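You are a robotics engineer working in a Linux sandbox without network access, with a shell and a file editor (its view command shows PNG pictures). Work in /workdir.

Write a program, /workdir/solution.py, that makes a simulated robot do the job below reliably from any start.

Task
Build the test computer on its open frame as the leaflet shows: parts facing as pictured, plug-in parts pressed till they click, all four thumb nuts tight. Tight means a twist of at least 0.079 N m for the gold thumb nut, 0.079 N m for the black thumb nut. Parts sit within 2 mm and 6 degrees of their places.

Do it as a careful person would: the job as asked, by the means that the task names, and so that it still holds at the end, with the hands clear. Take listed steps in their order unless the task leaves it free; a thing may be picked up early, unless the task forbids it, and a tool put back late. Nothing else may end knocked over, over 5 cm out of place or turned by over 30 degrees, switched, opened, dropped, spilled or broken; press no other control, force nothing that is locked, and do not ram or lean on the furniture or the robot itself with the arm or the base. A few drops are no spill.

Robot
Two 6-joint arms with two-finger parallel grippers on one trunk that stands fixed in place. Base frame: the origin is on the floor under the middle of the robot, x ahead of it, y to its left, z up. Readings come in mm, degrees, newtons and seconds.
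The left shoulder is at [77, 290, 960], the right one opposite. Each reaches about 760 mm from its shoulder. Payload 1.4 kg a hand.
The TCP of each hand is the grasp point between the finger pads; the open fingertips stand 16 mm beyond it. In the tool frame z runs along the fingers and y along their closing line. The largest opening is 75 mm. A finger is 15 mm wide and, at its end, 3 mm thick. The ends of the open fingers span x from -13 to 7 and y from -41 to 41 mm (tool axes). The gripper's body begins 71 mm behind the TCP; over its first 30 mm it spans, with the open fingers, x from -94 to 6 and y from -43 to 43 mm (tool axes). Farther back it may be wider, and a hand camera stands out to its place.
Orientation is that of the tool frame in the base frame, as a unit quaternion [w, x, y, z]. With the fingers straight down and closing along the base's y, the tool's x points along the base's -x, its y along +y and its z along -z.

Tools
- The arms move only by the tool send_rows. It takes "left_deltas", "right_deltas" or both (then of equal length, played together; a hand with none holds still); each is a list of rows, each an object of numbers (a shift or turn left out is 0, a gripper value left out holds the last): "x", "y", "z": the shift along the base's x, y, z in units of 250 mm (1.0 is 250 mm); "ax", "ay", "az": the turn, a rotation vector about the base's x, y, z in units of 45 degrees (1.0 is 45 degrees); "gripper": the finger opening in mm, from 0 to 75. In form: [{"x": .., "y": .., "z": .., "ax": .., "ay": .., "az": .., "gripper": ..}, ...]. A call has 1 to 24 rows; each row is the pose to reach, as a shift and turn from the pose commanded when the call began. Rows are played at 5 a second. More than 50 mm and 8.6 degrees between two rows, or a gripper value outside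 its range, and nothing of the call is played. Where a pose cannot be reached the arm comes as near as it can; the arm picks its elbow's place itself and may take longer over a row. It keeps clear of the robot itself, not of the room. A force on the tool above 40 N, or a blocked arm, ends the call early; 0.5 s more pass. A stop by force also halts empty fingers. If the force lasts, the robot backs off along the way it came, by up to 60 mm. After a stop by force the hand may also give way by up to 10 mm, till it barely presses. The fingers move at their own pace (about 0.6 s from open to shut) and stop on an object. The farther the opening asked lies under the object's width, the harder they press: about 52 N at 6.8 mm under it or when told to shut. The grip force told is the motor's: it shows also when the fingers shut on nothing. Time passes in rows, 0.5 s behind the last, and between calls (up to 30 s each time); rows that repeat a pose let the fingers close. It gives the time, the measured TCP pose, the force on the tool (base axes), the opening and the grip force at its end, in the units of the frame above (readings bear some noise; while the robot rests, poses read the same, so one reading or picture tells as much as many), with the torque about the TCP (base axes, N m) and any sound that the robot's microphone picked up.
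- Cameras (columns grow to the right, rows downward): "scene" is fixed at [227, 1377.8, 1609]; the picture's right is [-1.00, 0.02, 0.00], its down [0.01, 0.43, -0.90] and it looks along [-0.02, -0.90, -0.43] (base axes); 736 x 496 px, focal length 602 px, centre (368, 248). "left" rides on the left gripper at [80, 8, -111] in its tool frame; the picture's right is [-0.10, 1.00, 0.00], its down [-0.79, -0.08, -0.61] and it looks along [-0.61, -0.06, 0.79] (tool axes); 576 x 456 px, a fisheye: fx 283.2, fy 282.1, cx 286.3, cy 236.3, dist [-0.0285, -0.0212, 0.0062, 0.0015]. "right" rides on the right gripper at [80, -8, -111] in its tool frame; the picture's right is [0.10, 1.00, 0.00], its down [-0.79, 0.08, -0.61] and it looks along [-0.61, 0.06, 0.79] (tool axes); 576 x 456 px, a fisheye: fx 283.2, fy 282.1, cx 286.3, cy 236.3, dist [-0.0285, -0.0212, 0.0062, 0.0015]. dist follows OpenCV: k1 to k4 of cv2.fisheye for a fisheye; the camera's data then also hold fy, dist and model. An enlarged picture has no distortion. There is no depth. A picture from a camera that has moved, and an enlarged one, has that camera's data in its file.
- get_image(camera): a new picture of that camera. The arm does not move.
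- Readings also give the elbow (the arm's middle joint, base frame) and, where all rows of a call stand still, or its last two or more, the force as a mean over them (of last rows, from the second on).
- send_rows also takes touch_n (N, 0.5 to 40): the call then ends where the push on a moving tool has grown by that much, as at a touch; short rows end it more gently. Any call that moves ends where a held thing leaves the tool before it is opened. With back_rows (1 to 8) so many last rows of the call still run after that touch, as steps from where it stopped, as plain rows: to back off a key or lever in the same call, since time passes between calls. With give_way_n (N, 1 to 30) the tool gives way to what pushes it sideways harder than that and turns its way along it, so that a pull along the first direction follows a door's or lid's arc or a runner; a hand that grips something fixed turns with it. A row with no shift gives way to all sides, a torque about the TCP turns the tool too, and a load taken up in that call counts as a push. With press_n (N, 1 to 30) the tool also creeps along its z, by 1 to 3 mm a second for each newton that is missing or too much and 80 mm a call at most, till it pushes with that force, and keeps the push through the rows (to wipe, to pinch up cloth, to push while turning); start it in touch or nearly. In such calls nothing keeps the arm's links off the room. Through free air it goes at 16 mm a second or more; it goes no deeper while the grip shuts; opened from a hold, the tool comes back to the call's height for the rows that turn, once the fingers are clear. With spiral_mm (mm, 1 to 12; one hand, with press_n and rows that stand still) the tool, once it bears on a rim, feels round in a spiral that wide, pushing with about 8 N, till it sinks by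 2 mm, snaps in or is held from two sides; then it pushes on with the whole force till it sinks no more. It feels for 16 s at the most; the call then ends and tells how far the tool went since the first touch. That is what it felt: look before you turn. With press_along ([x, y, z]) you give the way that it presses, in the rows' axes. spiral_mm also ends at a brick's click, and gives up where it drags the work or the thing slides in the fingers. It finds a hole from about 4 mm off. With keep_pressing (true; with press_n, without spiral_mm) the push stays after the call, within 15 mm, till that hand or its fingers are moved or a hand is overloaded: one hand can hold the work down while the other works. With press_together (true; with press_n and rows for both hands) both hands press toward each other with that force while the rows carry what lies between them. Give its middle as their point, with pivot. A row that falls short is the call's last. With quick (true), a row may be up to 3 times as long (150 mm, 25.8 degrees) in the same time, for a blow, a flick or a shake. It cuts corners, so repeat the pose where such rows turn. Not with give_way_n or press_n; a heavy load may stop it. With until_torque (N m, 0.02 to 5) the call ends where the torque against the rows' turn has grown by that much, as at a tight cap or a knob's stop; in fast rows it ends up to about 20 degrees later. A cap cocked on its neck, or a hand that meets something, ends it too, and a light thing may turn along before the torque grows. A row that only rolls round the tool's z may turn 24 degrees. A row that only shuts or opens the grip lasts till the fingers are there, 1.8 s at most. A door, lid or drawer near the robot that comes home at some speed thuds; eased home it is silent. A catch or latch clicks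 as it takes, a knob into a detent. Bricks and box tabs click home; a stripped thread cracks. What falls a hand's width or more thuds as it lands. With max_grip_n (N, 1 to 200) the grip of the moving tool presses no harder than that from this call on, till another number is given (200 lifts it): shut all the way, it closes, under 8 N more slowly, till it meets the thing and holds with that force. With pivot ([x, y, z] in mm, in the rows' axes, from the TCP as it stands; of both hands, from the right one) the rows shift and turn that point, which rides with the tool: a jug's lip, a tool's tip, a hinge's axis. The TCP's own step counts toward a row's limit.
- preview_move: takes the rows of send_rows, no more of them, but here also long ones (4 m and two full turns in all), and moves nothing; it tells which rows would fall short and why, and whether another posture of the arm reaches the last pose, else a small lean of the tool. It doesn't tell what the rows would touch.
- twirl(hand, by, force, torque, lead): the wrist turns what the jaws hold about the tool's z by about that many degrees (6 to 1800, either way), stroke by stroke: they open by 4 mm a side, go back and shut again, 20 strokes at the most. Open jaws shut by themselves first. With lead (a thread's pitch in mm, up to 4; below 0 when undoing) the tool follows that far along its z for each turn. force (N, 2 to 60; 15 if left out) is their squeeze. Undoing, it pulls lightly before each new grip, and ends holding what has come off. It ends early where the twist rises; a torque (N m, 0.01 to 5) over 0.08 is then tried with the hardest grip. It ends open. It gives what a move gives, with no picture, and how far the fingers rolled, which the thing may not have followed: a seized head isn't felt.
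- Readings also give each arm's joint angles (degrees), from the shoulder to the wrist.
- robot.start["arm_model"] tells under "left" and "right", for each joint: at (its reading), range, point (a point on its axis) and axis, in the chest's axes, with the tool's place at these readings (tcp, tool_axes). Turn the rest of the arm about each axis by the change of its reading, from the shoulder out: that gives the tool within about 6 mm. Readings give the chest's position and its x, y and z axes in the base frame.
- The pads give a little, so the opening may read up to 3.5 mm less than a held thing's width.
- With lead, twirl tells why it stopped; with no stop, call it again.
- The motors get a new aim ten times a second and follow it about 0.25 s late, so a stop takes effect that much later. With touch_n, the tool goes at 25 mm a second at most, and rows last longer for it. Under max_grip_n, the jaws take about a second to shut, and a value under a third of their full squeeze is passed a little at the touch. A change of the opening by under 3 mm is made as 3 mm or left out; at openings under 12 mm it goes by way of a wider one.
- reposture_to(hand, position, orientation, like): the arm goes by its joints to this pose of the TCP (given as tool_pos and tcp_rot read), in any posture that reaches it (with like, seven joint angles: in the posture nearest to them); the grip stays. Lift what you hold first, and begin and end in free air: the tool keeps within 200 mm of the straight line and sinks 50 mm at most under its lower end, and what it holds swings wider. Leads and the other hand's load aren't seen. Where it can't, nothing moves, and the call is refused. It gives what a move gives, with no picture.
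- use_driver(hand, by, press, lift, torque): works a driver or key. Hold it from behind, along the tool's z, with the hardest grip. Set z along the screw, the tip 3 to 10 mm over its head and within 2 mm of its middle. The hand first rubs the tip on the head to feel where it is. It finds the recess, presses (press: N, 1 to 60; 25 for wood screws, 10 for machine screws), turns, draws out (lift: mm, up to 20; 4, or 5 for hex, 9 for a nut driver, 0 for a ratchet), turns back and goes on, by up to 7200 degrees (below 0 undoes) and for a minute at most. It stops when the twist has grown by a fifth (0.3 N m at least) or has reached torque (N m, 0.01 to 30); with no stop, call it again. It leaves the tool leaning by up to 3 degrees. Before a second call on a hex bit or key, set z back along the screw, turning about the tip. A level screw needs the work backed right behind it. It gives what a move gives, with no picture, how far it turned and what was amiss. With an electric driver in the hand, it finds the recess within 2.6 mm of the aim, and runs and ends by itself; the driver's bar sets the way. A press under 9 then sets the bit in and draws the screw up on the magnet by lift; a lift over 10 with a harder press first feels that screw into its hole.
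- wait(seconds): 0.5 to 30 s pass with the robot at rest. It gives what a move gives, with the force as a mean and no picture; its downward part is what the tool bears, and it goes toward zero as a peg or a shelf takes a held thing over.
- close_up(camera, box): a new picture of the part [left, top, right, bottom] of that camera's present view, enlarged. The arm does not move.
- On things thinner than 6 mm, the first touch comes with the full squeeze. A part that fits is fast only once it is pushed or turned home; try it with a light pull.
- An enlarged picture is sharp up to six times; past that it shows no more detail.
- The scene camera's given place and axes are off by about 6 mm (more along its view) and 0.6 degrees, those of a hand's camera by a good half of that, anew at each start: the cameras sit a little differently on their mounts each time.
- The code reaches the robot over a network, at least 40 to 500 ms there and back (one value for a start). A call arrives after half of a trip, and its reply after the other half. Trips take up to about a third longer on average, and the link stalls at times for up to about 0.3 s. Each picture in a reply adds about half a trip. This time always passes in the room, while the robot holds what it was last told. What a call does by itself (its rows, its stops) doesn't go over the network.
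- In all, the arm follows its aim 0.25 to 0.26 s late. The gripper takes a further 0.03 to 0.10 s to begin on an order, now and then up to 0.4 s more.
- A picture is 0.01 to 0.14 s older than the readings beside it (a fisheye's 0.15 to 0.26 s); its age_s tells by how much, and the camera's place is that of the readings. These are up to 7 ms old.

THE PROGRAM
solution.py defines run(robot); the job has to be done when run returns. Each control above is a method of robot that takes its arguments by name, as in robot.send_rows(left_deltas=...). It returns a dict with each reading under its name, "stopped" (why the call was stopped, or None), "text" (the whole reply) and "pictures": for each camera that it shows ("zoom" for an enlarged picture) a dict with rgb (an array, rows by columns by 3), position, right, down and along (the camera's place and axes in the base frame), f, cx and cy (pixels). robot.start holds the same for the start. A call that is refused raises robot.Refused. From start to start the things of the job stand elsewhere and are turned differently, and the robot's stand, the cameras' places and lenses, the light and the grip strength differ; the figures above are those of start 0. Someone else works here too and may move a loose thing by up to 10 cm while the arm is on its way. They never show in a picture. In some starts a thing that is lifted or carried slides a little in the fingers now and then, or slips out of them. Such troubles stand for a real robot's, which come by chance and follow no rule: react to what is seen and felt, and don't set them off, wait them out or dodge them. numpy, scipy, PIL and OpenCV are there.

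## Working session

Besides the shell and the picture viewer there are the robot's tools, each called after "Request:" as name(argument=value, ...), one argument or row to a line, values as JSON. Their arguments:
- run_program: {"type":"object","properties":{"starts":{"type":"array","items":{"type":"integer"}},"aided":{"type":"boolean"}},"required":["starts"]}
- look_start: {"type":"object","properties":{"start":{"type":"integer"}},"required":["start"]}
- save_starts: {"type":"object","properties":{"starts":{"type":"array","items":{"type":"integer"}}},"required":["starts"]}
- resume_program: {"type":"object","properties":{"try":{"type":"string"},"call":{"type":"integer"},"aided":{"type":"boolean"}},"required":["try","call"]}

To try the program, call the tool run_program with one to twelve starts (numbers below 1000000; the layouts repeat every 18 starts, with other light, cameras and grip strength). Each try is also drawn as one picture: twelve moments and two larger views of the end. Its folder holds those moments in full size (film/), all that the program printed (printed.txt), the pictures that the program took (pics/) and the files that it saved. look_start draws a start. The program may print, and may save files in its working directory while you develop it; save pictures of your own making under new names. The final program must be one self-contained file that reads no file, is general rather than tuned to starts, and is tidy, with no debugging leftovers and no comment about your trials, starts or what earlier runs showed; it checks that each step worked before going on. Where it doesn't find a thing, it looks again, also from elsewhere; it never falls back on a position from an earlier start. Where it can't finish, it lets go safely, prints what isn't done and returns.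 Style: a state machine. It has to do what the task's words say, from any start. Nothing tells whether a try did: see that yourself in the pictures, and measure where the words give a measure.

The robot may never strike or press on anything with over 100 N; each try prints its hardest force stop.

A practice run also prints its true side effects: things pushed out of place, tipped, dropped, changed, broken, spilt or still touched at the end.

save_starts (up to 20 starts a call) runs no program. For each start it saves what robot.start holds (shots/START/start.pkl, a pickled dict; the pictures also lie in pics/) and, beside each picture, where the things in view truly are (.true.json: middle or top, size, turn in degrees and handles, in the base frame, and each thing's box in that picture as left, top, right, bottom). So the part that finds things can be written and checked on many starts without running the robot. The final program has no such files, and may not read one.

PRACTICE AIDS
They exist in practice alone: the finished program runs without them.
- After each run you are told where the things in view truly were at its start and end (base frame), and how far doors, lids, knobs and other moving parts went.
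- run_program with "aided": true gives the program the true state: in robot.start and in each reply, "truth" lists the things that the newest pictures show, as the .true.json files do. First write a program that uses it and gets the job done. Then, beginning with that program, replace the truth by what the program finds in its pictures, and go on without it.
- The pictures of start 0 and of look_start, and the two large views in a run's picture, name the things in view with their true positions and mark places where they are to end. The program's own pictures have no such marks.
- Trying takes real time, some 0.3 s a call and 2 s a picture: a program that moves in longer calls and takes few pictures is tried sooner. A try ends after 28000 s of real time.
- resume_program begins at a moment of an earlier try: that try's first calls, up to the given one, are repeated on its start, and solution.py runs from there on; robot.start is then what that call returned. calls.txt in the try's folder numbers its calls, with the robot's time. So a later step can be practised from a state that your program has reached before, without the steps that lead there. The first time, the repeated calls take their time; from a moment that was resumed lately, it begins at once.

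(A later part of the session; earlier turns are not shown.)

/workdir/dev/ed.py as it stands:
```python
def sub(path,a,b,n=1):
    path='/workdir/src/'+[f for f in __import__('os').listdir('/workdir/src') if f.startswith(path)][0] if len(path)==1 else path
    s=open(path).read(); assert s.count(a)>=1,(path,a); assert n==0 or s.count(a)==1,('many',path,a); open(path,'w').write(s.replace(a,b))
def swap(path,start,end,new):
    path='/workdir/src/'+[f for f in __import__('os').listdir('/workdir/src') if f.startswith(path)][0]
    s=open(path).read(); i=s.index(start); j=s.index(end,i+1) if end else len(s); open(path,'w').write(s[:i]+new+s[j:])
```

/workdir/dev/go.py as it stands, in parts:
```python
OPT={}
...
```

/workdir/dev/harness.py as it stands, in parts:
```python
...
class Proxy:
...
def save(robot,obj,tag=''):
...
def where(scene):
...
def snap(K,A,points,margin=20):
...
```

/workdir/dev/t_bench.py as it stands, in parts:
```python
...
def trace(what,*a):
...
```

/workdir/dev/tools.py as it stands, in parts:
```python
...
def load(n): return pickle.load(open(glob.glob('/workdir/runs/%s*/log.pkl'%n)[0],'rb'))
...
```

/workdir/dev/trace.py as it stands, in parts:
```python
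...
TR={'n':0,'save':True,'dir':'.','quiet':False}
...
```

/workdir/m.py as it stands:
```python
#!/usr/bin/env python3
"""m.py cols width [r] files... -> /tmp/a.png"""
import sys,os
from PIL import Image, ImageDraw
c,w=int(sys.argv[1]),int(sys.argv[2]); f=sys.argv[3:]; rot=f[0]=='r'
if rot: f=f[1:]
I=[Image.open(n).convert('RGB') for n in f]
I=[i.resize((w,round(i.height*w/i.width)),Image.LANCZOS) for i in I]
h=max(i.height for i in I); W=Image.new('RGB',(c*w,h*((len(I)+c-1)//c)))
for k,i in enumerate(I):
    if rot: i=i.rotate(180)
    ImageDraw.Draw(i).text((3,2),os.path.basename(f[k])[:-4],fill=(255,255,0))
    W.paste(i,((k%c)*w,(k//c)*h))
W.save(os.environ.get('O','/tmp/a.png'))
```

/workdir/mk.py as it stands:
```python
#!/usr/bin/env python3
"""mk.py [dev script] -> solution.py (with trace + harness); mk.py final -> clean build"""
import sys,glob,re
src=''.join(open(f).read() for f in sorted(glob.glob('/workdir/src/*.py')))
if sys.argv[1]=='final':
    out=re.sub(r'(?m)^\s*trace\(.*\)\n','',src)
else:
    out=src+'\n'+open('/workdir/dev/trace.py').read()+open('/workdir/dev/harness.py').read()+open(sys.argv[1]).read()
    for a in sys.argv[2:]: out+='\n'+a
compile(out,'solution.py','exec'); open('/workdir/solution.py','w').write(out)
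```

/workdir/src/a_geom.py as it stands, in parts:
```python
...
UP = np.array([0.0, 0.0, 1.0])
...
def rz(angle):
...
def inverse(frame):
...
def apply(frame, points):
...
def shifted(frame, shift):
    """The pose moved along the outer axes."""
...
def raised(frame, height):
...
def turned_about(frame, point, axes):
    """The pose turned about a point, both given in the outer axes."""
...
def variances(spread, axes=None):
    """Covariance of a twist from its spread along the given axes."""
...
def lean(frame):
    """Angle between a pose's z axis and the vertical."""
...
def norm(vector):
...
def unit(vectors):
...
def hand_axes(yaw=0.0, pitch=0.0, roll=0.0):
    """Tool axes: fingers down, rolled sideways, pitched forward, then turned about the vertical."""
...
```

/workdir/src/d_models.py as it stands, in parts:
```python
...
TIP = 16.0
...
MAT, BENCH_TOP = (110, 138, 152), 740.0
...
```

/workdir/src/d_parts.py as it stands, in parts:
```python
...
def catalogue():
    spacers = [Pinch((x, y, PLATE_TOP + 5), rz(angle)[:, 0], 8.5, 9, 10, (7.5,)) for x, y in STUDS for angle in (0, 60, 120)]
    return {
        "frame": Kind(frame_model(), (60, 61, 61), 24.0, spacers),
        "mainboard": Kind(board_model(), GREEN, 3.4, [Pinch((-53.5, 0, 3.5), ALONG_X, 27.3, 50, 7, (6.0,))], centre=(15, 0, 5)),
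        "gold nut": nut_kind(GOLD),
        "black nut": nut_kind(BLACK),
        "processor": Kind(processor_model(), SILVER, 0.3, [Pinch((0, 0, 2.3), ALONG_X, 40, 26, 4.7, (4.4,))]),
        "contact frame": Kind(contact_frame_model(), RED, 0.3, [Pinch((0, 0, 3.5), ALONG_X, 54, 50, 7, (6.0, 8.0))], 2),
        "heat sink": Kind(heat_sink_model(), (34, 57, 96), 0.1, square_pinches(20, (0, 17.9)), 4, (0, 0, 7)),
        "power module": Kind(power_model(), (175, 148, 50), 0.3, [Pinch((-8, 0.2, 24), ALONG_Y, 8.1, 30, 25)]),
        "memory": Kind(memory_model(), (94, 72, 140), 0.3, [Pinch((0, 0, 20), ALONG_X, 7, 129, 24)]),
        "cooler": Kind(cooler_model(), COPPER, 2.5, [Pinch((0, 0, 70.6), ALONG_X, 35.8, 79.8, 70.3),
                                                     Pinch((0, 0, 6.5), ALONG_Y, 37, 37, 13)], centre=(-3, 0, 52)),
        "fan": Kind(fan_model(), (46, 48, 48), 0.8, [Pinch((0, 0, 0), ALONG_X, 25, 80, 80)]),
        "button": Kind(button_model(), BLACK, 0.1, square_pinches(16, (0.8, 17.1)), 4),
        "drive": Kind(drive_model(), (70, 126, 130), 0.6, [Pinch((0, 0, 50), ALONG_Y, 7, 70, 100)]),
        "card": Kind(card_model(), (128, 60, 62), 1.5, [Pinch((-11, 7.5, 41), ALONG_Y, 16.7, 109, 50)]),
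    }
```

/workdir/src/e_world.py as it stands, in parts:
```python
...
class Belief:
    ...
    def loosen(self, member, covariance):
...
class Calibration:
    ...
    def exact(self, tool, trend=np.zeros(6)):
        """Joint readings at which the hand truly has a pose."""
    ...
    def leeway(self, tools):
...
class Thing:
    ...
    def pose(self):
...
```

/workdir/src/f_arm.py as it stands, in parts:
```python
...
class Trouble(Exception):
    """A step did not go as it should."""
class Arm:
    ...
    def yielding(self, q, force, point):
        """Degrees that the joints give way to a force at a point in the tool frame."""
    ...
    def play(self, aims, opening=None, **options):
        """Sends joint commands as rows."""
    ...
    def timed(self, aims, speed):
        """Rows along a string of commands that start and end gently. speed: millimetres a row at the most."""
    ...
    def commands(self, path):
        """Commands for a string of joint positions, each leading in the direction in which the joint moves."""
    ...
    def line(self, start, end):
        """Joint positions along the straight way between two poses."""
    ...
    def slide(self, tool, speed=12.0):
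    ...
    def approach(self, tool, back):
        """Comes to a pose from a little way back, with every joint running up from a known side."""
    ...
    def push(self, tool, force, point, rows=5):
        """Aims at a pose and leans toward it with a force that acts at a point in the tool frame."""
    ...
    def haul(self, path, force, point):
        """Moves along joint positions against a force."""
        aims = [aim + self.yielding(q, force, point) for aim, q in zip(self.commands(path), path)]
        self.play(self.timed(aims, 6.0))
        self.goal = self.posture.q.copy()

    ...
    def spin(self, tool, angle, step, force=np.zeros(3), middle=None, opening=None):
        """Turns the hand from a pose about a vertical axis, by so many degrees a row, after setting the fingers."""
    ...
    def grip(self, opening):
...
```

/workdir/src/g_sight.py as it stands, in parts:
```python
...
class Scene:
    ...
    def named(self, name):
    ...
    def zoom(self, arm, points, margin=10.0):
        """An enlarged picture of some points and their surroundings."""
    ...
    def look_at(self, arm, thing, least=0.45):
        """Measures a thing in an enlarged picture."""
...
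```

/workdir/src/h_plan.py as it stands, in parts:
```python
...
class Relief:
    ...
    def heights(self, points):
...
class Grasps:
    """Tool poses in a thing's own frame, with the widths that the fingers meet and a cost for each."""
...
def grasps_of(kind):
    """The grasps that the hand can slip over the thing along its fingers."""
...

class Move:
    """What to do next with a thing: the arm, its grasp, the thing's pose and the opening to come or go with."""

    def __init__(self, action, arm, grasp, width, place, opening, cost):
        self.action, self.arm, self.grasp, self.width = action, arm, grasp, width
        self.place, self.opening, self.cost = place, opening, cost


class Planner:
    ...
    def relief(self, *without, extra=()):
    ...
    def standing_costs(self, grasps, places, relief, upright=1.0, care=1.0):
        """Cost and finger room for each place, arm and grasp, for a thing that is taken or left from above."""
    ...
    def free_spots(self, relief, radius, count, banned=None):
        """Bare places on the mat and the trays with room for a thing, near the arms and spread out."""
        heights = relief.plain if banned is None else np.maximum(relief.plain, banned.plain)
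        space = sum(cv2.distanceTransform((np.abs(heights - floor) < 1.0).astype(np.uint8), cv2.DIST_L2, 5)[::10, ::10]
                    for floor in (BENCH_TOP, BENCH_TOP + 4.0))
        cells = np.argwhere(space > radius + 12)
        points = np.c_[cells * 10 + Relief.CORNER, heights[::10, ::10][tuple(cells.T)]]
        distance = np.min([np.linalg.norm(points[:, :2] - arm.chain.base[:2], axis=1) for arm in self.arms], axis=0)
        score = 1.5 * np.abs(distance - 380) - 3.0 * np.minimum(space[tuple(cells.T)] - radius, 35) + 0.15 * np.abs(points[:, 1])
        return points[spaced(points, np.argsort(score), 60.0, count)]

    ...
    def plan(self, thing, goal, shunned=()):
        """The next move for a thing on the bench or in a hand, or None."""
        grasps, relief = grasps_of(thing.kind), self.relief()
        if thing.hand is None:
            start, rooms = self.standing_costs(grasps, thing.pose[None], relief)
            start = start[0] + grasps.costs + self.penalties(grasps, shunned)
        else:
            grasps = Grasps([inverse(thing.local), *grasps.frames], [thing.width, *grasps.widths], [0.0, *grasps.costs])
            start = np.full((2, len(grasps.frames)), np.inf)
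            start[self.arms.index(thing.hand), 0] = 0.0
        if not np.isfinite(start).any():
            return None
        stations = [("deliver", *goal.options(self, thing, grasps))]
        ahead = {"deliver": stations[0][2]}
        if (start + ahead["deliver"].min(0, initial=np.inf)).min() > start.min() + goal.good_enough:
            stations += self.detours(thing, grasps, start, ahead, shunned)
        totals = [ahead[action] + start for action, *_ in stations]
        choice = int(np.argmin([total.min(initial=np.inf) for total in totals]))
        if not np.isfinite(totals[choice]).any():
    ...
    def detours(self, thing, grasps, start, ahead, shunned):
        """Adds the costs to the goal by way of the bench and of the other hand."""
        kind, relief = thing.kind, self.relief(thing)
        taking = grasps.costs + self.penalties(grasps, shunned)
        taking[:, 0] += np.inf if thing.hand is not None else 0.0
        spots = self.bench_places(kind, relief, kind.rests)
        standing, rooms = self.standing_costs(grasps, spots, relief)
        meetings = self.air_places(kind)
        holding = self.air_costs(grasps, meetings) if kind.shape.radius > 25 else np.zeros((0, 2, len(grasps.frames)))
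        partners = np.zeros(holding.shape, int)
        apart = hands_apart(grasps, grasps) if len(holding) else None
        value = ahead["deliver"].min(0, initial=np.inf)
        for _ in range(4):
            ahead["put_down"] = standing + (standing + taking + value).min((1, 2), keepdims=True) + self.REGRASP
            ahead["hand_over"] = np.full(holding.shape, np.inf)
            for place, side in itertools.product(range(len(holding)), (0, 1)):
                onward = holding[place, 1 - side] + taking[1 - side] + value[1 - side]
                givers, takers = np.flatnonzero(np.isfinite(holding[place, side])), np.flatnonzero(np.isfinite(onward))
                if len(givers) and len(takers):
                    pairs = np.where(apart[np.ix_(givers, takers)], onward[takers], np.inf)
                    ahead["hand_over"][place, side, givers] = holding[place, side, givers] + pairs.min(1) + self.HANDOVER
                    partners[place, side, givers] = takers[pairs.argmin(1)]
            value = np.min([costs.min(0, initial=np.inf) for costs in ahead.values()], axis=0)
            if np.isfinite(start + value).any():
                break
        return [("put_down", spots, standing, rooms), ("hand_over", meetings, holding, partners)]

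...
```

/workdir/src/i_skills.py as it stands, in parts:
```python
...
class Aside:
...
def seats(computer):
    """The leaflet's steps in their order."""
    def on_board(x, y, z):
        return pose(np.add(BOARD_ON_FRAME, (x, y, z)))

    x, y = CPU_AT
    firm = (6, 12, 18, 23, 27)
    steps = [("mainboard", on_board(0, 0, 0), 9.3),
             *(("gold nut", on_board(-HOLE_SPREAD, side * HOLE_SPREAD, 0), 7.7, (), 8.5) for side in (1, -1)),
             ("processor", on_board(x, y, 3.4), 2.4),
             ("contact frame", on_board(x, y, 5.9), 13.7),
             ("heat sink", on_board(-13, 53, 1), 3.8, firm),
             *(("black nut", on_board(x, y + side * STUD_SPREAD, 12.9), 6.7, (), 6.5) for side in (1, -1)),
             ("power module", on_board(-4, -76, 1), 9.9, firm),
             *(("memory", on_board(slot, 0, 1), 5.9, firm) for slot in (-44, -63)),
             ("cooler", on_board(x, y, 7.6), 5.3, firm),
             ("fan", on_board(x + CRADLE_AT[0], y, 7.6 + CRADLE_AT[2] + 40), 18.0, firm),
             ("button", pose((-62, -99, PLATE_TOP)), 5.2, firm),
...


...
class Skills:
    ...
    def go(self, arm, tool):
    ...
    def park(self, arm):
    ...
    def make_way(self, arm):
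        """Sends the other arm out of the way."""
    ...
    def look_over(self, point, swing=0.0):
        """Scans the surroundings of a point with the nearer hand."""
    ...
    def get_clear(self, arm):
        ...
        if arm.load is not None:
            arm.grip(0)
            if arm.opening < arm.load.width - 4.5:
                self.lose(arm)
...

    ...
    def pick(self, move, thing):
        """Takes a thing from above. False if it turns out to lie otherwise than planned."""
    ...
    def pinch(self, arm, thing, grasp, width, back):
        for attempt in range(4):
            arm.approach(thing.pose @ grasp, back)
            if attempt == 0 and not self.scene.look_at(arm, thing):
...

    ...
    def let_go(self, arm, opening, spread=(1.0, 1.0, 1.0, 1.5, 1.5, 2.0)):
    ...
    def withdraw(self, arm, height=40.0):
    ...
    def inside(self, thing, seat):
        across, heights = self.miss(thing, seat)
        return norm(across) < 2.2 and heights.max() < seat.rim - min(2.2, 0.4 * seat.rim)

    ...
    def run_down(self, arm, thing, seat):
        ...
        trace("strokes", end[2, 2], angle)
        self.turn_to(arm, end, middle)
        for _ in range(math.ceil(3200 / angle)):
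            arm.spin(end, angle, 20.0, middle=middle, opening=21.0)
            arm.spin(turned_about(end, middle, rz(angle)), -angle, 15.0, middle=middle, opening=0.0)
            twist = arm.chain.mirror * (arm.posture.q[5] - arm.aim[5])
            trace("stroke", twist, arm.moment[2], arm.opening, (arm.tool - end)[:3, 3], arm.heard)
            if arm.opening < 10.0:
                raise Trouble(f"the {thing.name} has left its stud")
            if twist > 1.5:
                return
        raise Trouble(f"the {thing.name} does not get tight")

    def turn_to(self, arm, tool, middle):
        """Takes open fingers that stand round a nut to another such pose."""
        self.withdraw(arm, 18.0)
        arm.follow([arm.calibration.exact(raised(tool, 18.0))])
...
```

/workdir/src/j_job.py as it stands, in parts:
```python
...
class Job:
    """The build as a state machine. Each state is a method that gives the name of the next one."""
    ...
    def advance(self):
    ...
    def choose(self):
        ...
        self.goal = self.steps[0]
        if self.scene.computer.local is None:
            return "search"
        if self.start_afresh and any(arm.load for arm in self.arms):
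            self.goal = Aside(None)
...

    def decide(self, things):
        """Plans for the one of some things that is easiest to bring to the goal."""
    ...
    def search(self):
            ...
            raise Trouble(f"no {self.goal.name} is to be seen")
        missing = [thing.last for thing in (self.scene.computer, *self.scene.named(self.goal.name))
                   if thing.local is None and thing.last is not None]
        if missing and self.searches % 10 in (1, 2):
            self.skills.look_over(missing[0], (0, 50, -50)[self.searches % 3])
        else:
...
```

```bash
cd /workdir && ./m.py 3 560 runs/040_start7/m092.jpg runs/040_start7/m114.jpg runs/040_start7/m115.jpg runs/041_start10/m081.jpg runs/041_start10/m084.jpg runs/041_start10/m087.jpg; grep -A3 "^09[0-9] \|^10[0-7] " runs/040_start7/printed.txt | grep "meas" | cut -c1-140
```

```text
090 meas processor     ok  q0.75 s0.79 c0.71 n970 su0.7 tw[-0.2  0.2 -0.3  0.   0.2 -0. ] @[465.3 505.1 755.6]
091 meas frame         ok  q0.58 s0.60 c0.57 n290 su2.2 tw[ 2.1  1.1 -0.1  0.  -0.4 -0.1] @[521.3 198.4 740. ]
092 meas processor     ok  q0.73 s0.86 c0.61 n564 su0.3 tw[-0.1  0.3  0.2 -0.2  0.1  0. ] @[533.  205.2 785.4]
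093 meas frame         BAD q0.42 s0.34 c0.51 n316 su2.6 tw[-0.6  0.7 -0.2  0.1  0.1 -0.1] @[518.5 198.2 739.9]
094 meas frame         ok  q0.58 s0.59 c0.57 n332 su0.5 tw[-0.5 -1.6 -0.2  0.  -0.  -0.2] @[518.6 195.8 739.9]
095 meas processor     ok  q0.69 s0.78 c0.61 n618 su0.3 tw[-0.  -0.   0.   0.   0.   0.1] @[536.1 206.1 771.5]
096 meas frame         ok  q0.57 s0.59 c0.55 n325 su0.8 tw[ 0.4 -0.2  0.1 -0.  -0.1  0. ] @[519.1 195.5 740.1]
097 meas processor     ok  q0.70 s0.78 c0.62 n641 su0.3 tw[ 0.   0.1 -0.1 -0.   0.  -0. ] @[534.8 204.8 770. ]
098 meas frame         ok  q0.59 s0.60 c0.58 n320 su1.5 tw[ 0.2  0.3  0.3  0.  -0.   0. ] @[518.9 196.  740.4]
099 meas processor     ok  q0.70 s0.81 c0.61 n611 su0.2 tw[-0.  -0.   0.1  0.  -0.   0. ] @[534.1 205.6 771. ]
100 meas frame         ok  q0.57 s0.60 c0.54 n314 su1.7 tw[-0.1 -0.4 -0.4 -0.   0.  -0. ] @[518.6 195.4 739.7]
101 meas processor     ok  q0.70 s0.81 c0.61 n638 su0.2 tw[ 0.   0.1 -0.1 -0.   0.  -0. ] @[535.2 205.  770.3]
102 meas frame         ok  q0.59 s0.60 c0.58 n320 su1.5 tw[ 0.4  0.5  0.   0.1 -0.1 -0. ] @[519.1 196.2 740.1]
103 meas processor     ok  q0.71 s0.77 c0.65 n631 su0.5 tw[-0.   0.  -0.  -0.   0.1  0. ] @[536.5 203.5 770.7]
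104 meas frame         ok  q0.63 s0.63 c0.64 n275 su0.9 tw[ 0.2 -0.4 -0.2 -0.  -0.  -0.1] @[518.9 195.3 739.8]
105 meas processor     ok  q0.74 s0.86 c0.64 n585 su0.4 tw[-0.  -0.   0.1 -0.1 -0.1 -0. ] @[536.7 204.  785.4]
106 meas frame         ok  q0.56 s0.58 c0.55 n327 su1.6 tw[ 0.3  0.4  0.3  0.  -0.   0.1] @[519.  196.1 740.3]
107 meas processor     ok  q0.69 s0.75 c0.63 n644 su0.5 tw[ 0.   0.  -0.1  0.  -0.  -0. ] @[535.3 204.  770.7]
```

View /tmp/a.png

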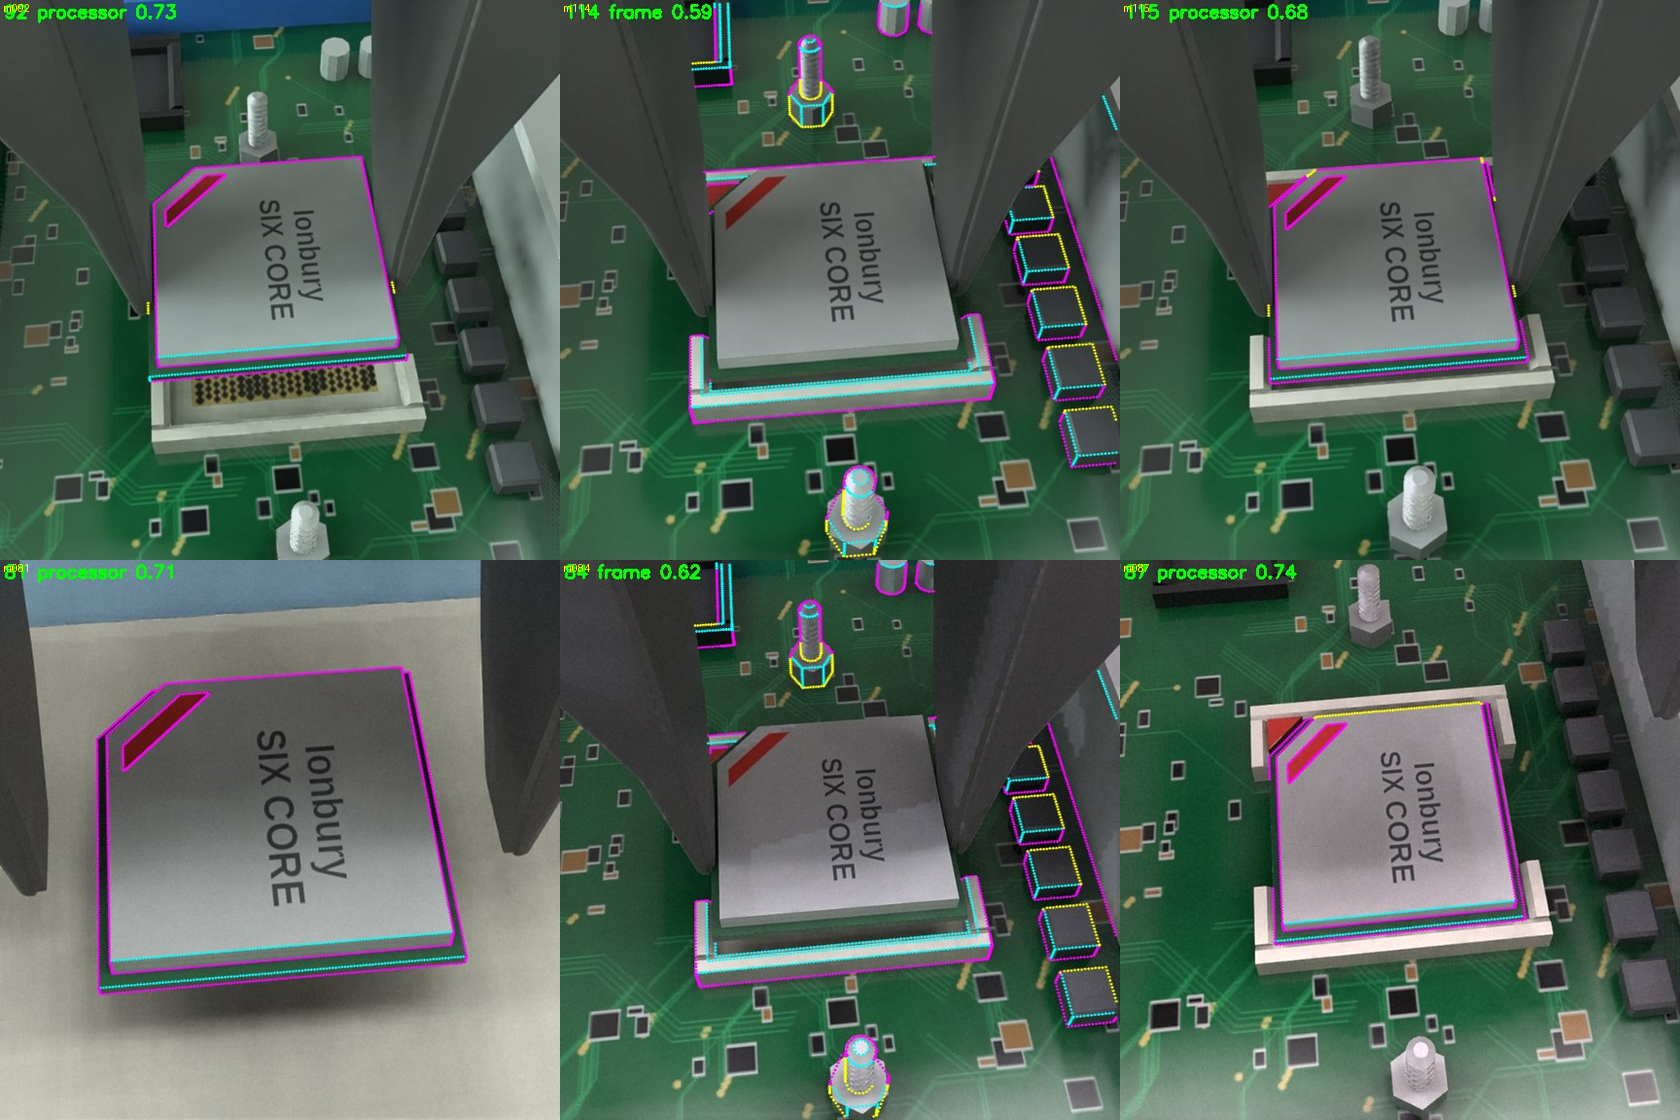

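```bash
cd /workdir
python3 - <<'E'
import json,glob
for n in range(18):
    th={}
    for f in glob.glob(f'shots/{n}/**/*.true.json',recursive=True):
        d=json.load(open(f)); d=d['things'] if isinstance(d,dict) else d
        for t in d: th.setdefault(t['name'],t)
    def p(k):
        t=th.get(k)
        if not t: return '-'
        c=t.get('centre') or t.get('middle') or t.get('top'); return '%4d %4d %3d y%4d t%3d'%(*c,t.get('yaw',0),t.get('tilt',0))
    print(n,'F',p('open test frame')[:9],p('open test frame')[14:19],'B',p('bare mainboard')[:9],'C',p('tower cooler'),'Fan',p('cooler fan'),'Btn',p('start button module'))
E
```

```text
0 F  518  145 y -87 B  565  395 C  720 -120 767 y  80 t118 Fan  432 -299 755 y  -7 t 93 Btn  358   32 748 y  87 t 90
1 F  545  135 y -90 B  565  395 C  635 -135 774 y 156 t109 Fan  502  -80 784 y -90 t  0 Btn  404   59 748 y 116 t 90
2 F  622    2 y-107 B  615  245 C  480 -462 767 y -88 t118 Fan  552 -230 784 y -90 t  0 Btn  434   31 748 y -67 t 90
3 F  595  135 y -90 B  615  395 C  547 -327 767 y  19 t118 Fan  397 -178 754 y  84 t 85 Btn  748  275 748 y -97 t 90
4 F  456   22 y -89 B  515  295 C  547 -393 769 y  98 t118 Fan  335 -436 752 y 166 t 90 Btn  623    2 748 y 107 t 90
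5 F  621   75 y -96 B  615  345 C  728 -193 770 y 167 t119 Fan  552 -130 784 y -90 t  0 Btn  522 -359 748 y-139 t 90
6 F  495   35 y -90 B  515  295 C  612 -171 773 y-138 t109 Fan  534 -427 752 y  -5 t 90 Btn  308  -82 748 y  54 t 90
7 F  629  186 y -81 B  615  445 C  579  -35 774 y-103 t108 Fan  524 -262 755 y-127 t 89 Btn  414 -208 748 y  95 t 90
8 F  586   -5 y -90 B  615  245 C  451 -472 767 y -77 t118 Fan  552 -230 784 y -90 t  0 Btn  425  -13 748 y-114 t 90
9 F  605   68 y-170 B  613  293 C  705 -130 770 y  50 t121 Fan  712 -278 756 y  -9 t 89 Btn  423   52 748 y  74 t 90
10 F  507  146 y -88 B  515  395 C  577 -315 767 y  15 t118 Fan  507  -39 784 y -54 t  0 Btn  341  128 748 y -52 t 90
11 F  505  -27 y -89 B  515  245 C  616 -308 768 y-111 t115 Fan  452 -230 784 y -90 t  0 Btn  308 -140 748 y   5 t 90
12 F  541  100 y -91 B  565  345 C  680 -223 770 y  21 t121 Fan  502 -130 784 y -90 t  0 Btn  550  -56 748 y-180 t 90
13 F  605   79 y -88 B  565  345 C  696 -299 767 y 178 t118 Fan  453 -386 752 y-135 t 90 Btn  344 -304 748 y  76 t 90
14 F  569  193 y -82 B  565  445 C  659   -8 771 y -82 t105 Fan  572  -60 784 y-102 t  0 Btn  358  185 748 y 137 t 90
15 F  565   42 y -83 B  565  295 C  599 -180 797 y -90 t  0 Fan  791 -180 752 y-145 t 90 Btn  680 -193 748 y  33 t 90
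16 F  627   91 y  85 B  615  345 C  649 -130 797 y -90 t  0 Fan  552 -130 784 y -90 t  0 Btn  421  215 748 y-110 t 90
17 F  545   35 y -90 B  565  295 C  594 -145 774 y  24 t109 Fan  356  -21 752 y  92 t 90 Btn  399  159 748 y 117 t 90
```

```bash
cd /workdir && grep -l "power module" runs/03[5-8]*/printed.txt; grep "power module" runs/038*/printed.txt | cut -c1-150 | head -20; ls runs/038*/ runs/038*/pics | head -60; sed -n 1,83p dev/fitmodel.py | head -50
```

```text
runs/037_start10/printed.txt
runs/038_start10/printed.txt
choose power module pick right 16.83 21.5 [[   0.5    -0.01   -0.87]
== checkpoint 161 pick power module t=0 real=1
068 meas power module  ok  q0.61 s0.53 c0.69 n398 su2.9 tw[-3.8  1.1  2.6  0.5  1.  -0.2] @[ 328.7 -273.   746.2]
069 meas power module  ok  q0.55 s0.46 c0.65 n383 su2.1 tw[-2.3  0.4 -0.1  0.2  0.3  0.1] @[ 330.2 -273.4  743.7]
choose power module deliver right 12.85 21.5 [[  0.5    0.02  -0.87]
== checkpoint 172 deliver power module t=265 real=21
071 meas power module  ok  q0.60 s0.63 c0.56 n414 su5.8 tw[-0.1 -1.9 -0.4 -2.9  0.4 -1.5] @[458.3  47.8 790.6]
073 meas power module  ok  q0.59 s0.60 c0.58 n405 su1.7 tw[ 0.3 -0.1  0.1 -0.1 -0.2 -0.2] @[467.6  44.2 776.6]
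075 meas power module  BAD q0.18 s0.11 c0.31 n344 su1.3 tw[-0.  -0.1  0.1 -0.2  0.1  0.1] @[469.2  44.3 777.8]
077 meas power module  BAD q0.18 s0.10 c0.30 n343 su2.9 tw[-0.2 -0.3  0.1 -0.4  0.1  0.2] @[469.7  44.4 777.6]
079 meas power module  BAD q0.14 s0.06 c0.32 n350 su0.5 tw[ 0.   0.1 -0.  -0.1  0.2 -0. ] @[469.2  45.6 777.1]
081 meas power module  BAD q0.31 s0.30 c0.32 n279 su2.9 tw[-0.3 -0.4  0.   0.1  0.2  0.3] @[468.2  43.2 777.1]
Trouble in 'deliver': the power module does not go into its place
== checkpoint 206 recover power module t=358 real=179
runs/038_start10/:
calls.txt
ck0161.pkl
ck0172.pkl
ck0206.pkl
film
film.png
m068.jpg
m069.jpg
m070.jpg
m071.jpg
m072.jpg
m073.jpg
m074.jpg
m075.jpg
m076.jpg
m077.jpg
m078.jpg
m079.jpg
m080.jpg
m081.jpg
pics
printed.txt
solution.py

runs/038_start10/pics:
197_zoom.json
197_zoom.png
201_zoom.json
201_zoom.png
205_zoom.json
205_zoom.png
212_zoom.json
212_zoom.png
214_zoom.json
214_zoom.png
220_zoom.json
220_zoom.png
228_zoom.json
228_zoom.png
238_zoom.json
238_zoom.png
245_zoom.json
245_zoom.png
"""joint fit of model params and camera poses. shots: list of (views, eye) ; model(P)->list of (Shape,T)"""
def views_of(e,eye=None,fishy=False):
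    vs=[View(z,eye) for z in e['zoom']]
    if fishy or not vs: vs=[View(e['pic'],eye)]+vs
    return vs
def set_eye(vs,eye):
    for v in vs: v.eye=eye
def locate(vs,shape,T,others=(),rng=6,reach=4,scanview=0):
    """correct the eye of views so that shape at T fits"""
    v=vs[scanview]; eye=v.eye
    C=np.array([turned_about(T,eye[:3,3],eye[:3,:3]@turn((a,b,c))@eye[:3,:3].T) for a in np.arange(-rng,rng+.1,.5) for b in np.arange(-rng,rng+.1,.5) for c in (-3,0,3)])
    s=scan(v,shape,T,C,others,blur=2.0)
    f=refine(vs,shape,C[s.argmax()],others,spread=(6,6,6,3,3,3),reach=reach)
    f=refine(vs,shape,f.frame,others,spread=(6,6,6,3,3,3),reach=reach/2)
    set_eye(vs,T@inverse(f.frame)@eye); return f
def fit_params(model,P,free,shots,occl=None,reaches=(2.5,2,1.5,1,1,.7,.5,.5),psig=2.0,camsig=(3,3,3,1.5,1.5,1.5),verbose=True,most=1200,only=None):
    P=dict(P); P0=dict(P); nP=len(free); N=nP+6*len(shots)
    def edges(things): return [apply(T,sh.edges) for sh,T in things]
    for reach in reaches:
        things=model(P); E=edges(things)
        dE=[]
        for k in free:
            Q=dict(P); Q[k]+=0.01; dE.append([(a-b)/0.01 for a,b in zip(edges(model(Q)),E)])
        dE=[np.array([d[j] for d in dE]).reshape(nP,*E[j].shape) for j in range(len(things))]
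        lines=[]
        mids=[]
        for si,vs in enumerate(shots):
            mid=np.mean([apply(T,sh.middle) for sh,T in things],0); mids.append(mid)
            for v in vs:
                for j,(sh,T) in enumerate(things):
                    if not any(s.sharp for s in sh.solids) or (only and j not in only(si)): continue
                    oth=[t for i,t in enumerate(things) if i!=j and (not only or i in only(si))]+(occl(si) if occl else [])
                    o=Outline(v,sh,T,oth,most)
                    if len(o.points)<4: continue
                    g=v.grain(apply(T,o.points.mean(0))); wide=max(reach/g,2.5); sigma=max(.8,min(wide/6,.5/g))
                    off=np.linspace(-wide-1,wide+1,int(min(4*wide,40))//2*2+5)
                    sc,px,ac=o.profiles(v,T,off,sigma); pts=apply(T,o.points)
                    slope=np.stack([((v.project(pts+.1*e)-px)*ac).sum(1)*10 for e in np.eye(3)],1)
                    ed=sh.edges[o.edge]; share=np.linalg.norm(o.points-ed[:,0],axis=1)/np.linalg.norm(ed[:,1]-ed[:,0],axis=1)
                    d=dE[j][:,o.edge]; d=d[:,:,0]*(1-share[:,None])+d[:,:,1]*share[:,None]
                    R=np.zeros((len(pts),N)); R[:,:nP]=np.einsum('pni,ni->np',d,slope)
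                    R[:,nP+6*si:nP+6*si+6]=np.einsum('ni,nij->nj',slope,twist_matrix(pts,mid))
                    lines.append((R,*peaks(sc,off),o.weight,wide))
        sig=np.r_[[psig]*nP,np.tile(camsig,len(shots))]; prior=np.diag(1/sig**2)
        cur=np.r_[[P[k]-P0[k] for k in free],np.zeros(N-nP)]; step=np.zeros(N)
        for narrow in (.6,.6,.45,.45,.3,.3):
            H=prior.copy(); b=-prior@cur; fo=to=0; ss=0
            for R,sc,pl,w,wide in lines:
                width=max(narrow*wide,.9); ch=sc*np.exp(-.5*((pl-(R@step)[:,None])/width)**2); m=ch.sum(1)
                tg=(ch*pl).sum(1)/(m+1e-12); tr=w*m/(m+.05); s=.2*tr/(.6*width)**2
```

```bash
cd /workdir && ./m.py 4 480 runs/038_start10/m068.jpg runs/038_start10/m069.jpg runs/038_start10/m071.jpg runs/038_start10/m075.jpg runs/041_start10/../039_start10/m030.jpg runs/039_start10/m029.jpg runs/039_start10/m032.jpg runs/039_start10/m022.jpg
```

```text
(no output)
```

View /tmp/a.png

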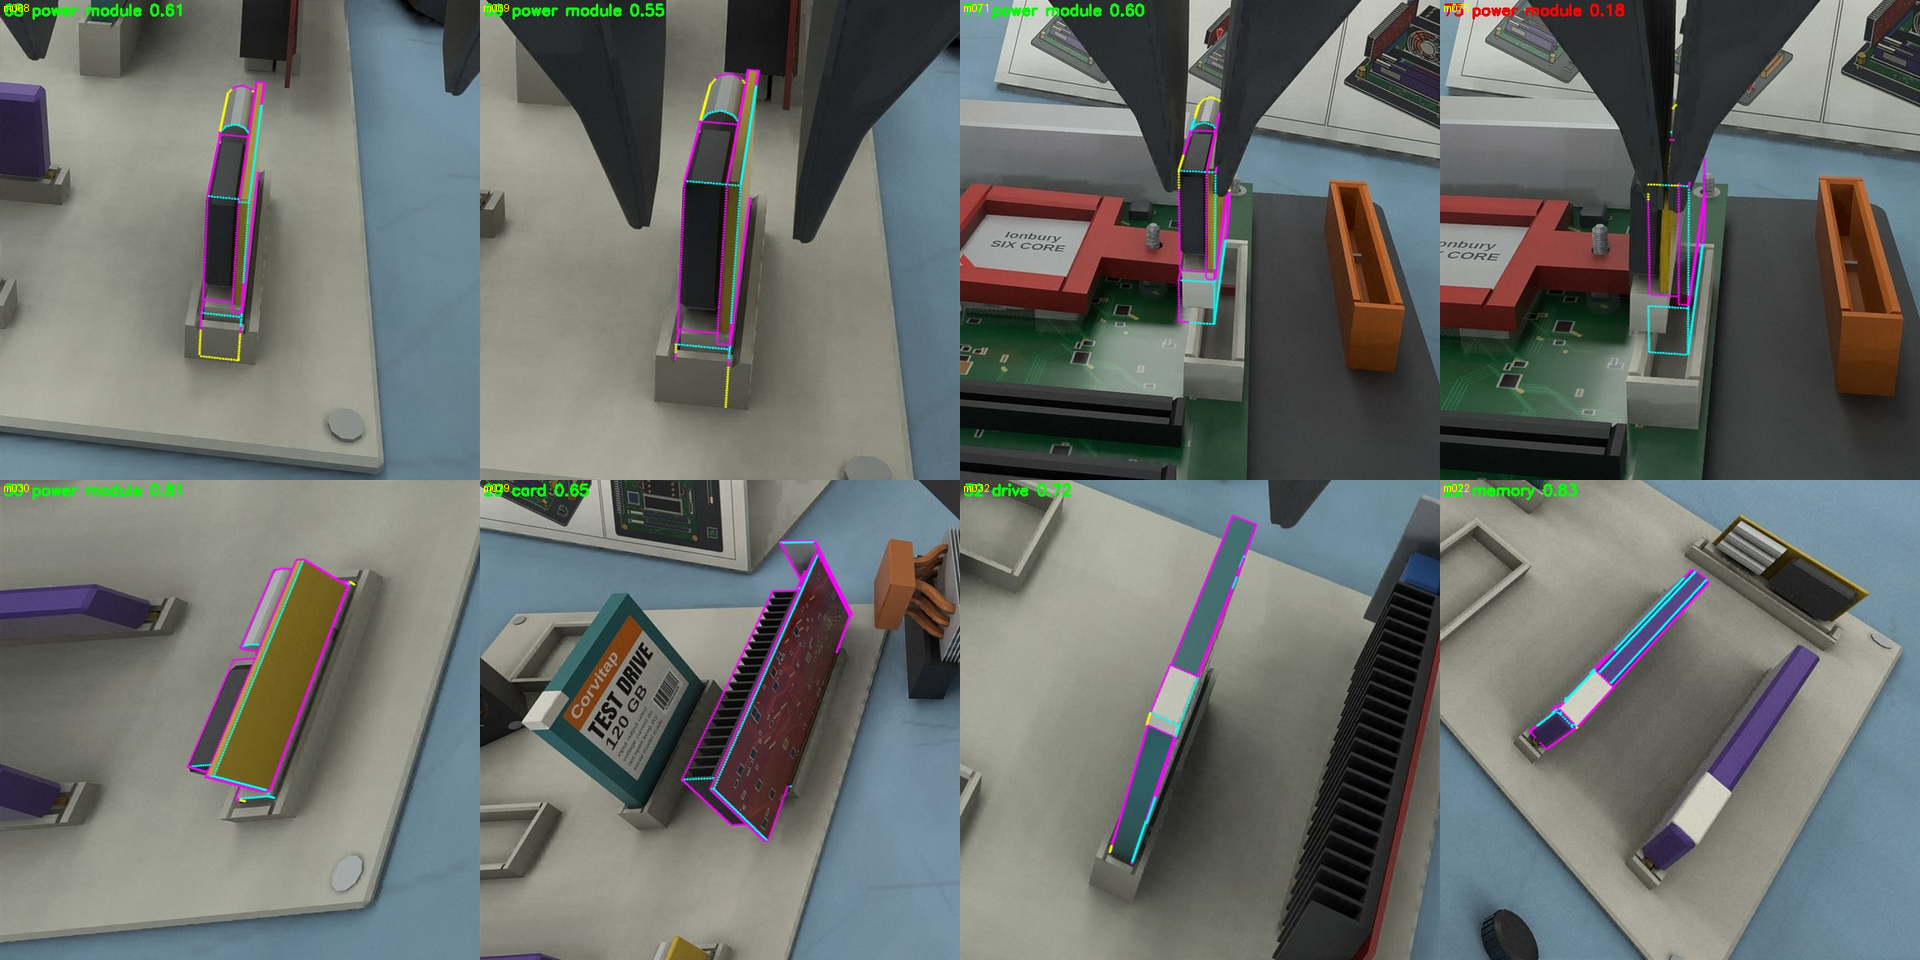

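```bash
cd /workdir && python3 - <<'E'
exec(open('/workdir/dev/ed.py').read())
# nut tightness
swap('i','        self.turn_to(arm, end, middle)\n','    def turn_to','''        self.turn_to(arm, end, middle)
        hard = 0
        for _ in range(math.ceil(3400 / angle)):
            arm.spin(end, angle, 22.0, middle=middle, opening=21.0)
            arm.spin(turned_about(end, middle, rz(angle)), -angle, 18.0, middle=middle, opening=0.0)
            lag, torque = arm.chain.mirror * (arm.posture.q[5] - arm.aim[5]), -arm.moment @ arm.tool[:3, 2]
            trace("stroke", lag, torque, arm.opening, (arm.tool - end)[:3, 3], arm.heard)
            if arm.opening < 10.0:
                raise Trouble(f"the {thing.name} has left its stud")
            hard = hard + 1 if lag > 1.15 or lag > 0.8 and torque > 0.1 else 0
            if hard == 2:
                return
        raise Trouble(f"the {thing.name} does not get tight")

''')
# depth of a grasp
swap('i','        for attempt in range(4):\n            arm.approach(thing.pose @ grasp','        arm.grip(0)\n        trace("gripped"','''        depth = min(1.0, 0.06 * np.ptp(thing.shape.corners, axis=0).min() + 0.3)
        for attempt in range(7):
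            arm.approach(thing.pose @ grasp, back)
            if attempt == 0 and not self.scene.look_at(arm, thing):
                raise Trouble(f"the {thing.name} is not between the fingers")
            miss = (inverse(thing.pose @ grasp) @ arm.tool)[:3, 3]
            trace("close_on miss", miss)
            if np.all(np.abs(miss) < np.array([1.5, 1.5, depth]) * (1 + 0.15 * attempt)):
                break
''')
sub('src/d_parts.py',"40, 26, 4.7, (4.4,)","40, 26, 4.7, (4.2,)")
sub('i','("processor", on_board(x, y, 3.4), 2.4)','("processor", on_board(x, y, 3.8), 2.0)')
sub('i','''        return norm(across) < 2.2 and heights.max() < seat.rim - min(2.2, 0.4 * seat.rim)''','''        if seat.rim < 3.0:
            return norm(across) < 1.2 and heights.max() < seat.rim + 0.3
        return norm(across) < 2.2 and heights.max() < seat.rim - min(2.2, 0.4 * seat.rim)''')
# held grasps may count as shallower
swap('h','            grasps = Grasps([inverse(thing.local)','        if not np.isfinite(start).any()','''            held = [inverse(thing.local) @ pose((0, 0, -back)) for back in SHALLOWER]
            grasps = Grasps([*held, *grasps.frames], [*[thing.width] * len(held), *grasps.widths], [*[np.inf] * len(held), *grasps.costs])
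            start = np.full((2, len(grasps.frames)), np.inf)
            start[self.arms.index(thing.hand), :len(held)] = SHALLOWER ** 2
''')
sub('h','''        taking[:, 0] += np.inf if thing.hand is not None else 0.0
''','')
sub('h','''class Move:''','''SHALLOWER = np.array([0.0, 1.5, 3.0])


class Move:''')
sub('h','''        cells = np.argwhere(space > radius + 12)
''','''        inland = cv2.distanceTransform((relief.plain > BENCH_TOP - 1).astype(np.uint8), cv2.DIST_L2, 5)[::10, ::10]
        cells = np.argwhere((space > radius + 12) & (inland > radius + 45))
''')
sub('h',"score = 1.5 * np.abs(distance - 380) - 3.0 * np.minimum(space[tuple(cells.T)] - radius, 35) + 0.15 * np.abs(points[:, 1])",
 "roominess = 3.0 * np.minimum(space - radius, 35) + np.minimum(inland - radius, 90)\n        score = 1.5 * np.abs(distance - 380) - roominess[tuple(cells.T)] + 0.15 * np.abs(points[:, 1])")
sub('f','''        aims = [aim + self.yielding(q, force, point) for aim, q in zip(self.commands(path), path)]
        self.play(self.timed(aims, 6.0))''','''        forces = np.broadcast_to(force, (len(path), 3))
        aims = [aim + self.yielding(q, load, point) for aim, q, load in zip(self.commands(path), path, forces)]
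        self.play(self.timed(aims, 6.0))''')
sub('j','''        if self.scene.computer.local is None:
            return "search"
''','''        if self.scene.computer.local is None or (self.searches < 3 and self.strays()):
            return "search"
''')
sub('j','''    def decide(''','''    def strays(self):
        """Where things were last that have since gone missing."""
        return [thing.last for thing in self.scene.things if thing.local is None and thing.last is not None]

    def decide(''')
sub('j','''        missing = [thing.last for thing in (self.scene.computer, *self.scene.named(self.goal.name))
                   if thing.local is None and thing.last is not None]
        if missing and self.searches % 10 in (1, 2):
            self.skills.look_over(missing[0],''','''        if self.strays() and self.searches % 10 in (1, 2):
            self.skills.look_over(self.strays()[0],''')
E
cat > dev/z1.py <<'E'
def keep(LOG,tag,view,things):
    LOG.append((tag,view.rgb.astype(np.float16),dict(view.__dict__,rgb=None,blurs={}),things)); pickle.dump(LOG,open('views.pkl','wb'))
    TR['n']+=1; cv2.imwrite('m%03d.jpg'%TR['n'],np.clip(view.rgb,0,255).astype(np.uint8)[::-1,::-1,::-1]); print('kept',tag,TR['n'])
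def views(job):
    K=job.skills; S=job.scene; L,R=S.arms; LOG=[]
    for name in ('power module','memory','card','drive'):
        th=S.named(name)[0]; seat=[s for s in job.steps if s.name==name][0]
        g=grasps_of(th.kind); c,rooms=K.planner.standing_costs(g,th.pose[None],K.planner.relief()); c=c[0,1]+g.costs; k=c.argmin()
        home=th.pose; mv=Move('pick',R,g.frames[k],g.widths[k],th.pose,0,0); print(name,c[k],(home@g.frames[k])[:3,2])
        if not K.pick(mv,th): print('no pick'); continue
        keep(LOG,name,S.zoom(R,apply(th.pose,th.shape.corners),12),th.pose)
        for yaw in ((45,135) if name!='memory' else (20,110)):
            try:
                place=pose((400,-90,900),rz(yaw-45)); place=shifted(place,(400,-90,900)-apply(place,th.shape.middle))
                tool=place@inverse(th.local)
                if leeway(R.calibration.exact(tool))<2: place=turned_about(place,(400,-90,900),rz(180)); tool=place@inverse(th.local)
                K.go(R,tool)
                K.go(L,pose(th.middle+(-25,105,25),hand_axes(-70,45)))
                keep(LOG,name,S.zoom(L,apply(th.pose,th.shape.corners),25),th.pose)
                K.park(L)
            except Trouble as e: print(e)
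        if name=='drive': return
        spots=K.planner.free_spots(K.planner.relief(),0.6*th.shape.radius,30)
        spot=spots[np.linalg.norm(spots[:,:2]-R.chain.base[:2]-(330,0),axis=1).argmin()]
        K.go(R,raised(home,30)@inverse(th.local)); R.approach(raised(home,12)@inverse(th.local),10*UP); R.slide(raised(home,2)@inverse(th.local),3); K.let_go(R,th.width+12); K.withdraw(R,50)
def fan(job):
    K=job.skills; S=job.scene; L,R=S.arms; F=S.named('fan')[0]; print('fan',F.pose)
    tips=np.array([0,0,TIP]); top=F.middle+UP*12.5
    def at(p,axes): return pose(p-axes@tips,axes)
    K.make_way(R); K.go(R,at(top+UP*50,hand_axes())); S.look_at(R,F); snap(K,R,apply(F.pose,F.shape.corners),5); top=F.middle+UP*12.5
    R.grip(0)
    for off in ((26,0,0),(0,26,0),(0,0,0)):
        R.approach(at(top+off+UP*4,hand_axes()),10*UP); R.slide(at(top+off-UP*1,hand_axes()),2.5); R.push(R.tool,-4*UP,tips)
        print('probe',off,apply(R.tool,tips)-top,R.force); K.withdraw(R,15)
    R.grip(40)
    for f,shift in ((4,(0,-25,0)),(8,(-25,0,0))):
        top=F.middle+UP*12.5; p0=F.middle
        R.approach(at(top+UP*4,hand_axes()),10*UP); R.slide(at(top-UP*1,hand_axes()),2.5); R.push(R.tool,-f*UP,tips); t0=R.tool
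        R.haul(R.line(t0,shifted(t0,shift)),-f*UP+0.45*f*unit(np.array(shift,float)),tips); t1=R.tool; print('force',R.force)
        R.push(R.tool,np.zeros(3),tips); K.withdraw(R,50); S.belief.loosen(F,variances((15,15,.1,.1,.1,8))); S.look_at(R,F)
        print('DRAG',f,apply(t1,tips)-apply(t0,tips),F.middle-p0)
    save(job.robot,job,'dragged')
def run(robot):
    robot=Proxy(robot); job=Job(robot); job.advance(); save(robot,job,'surveyed'); where(job.scene)
    (fan if lean(job.scene.named('fan')[0].pose)>45 else views)(job)
E
./mk.py dev/z1.py
```

```text
(no output)
```

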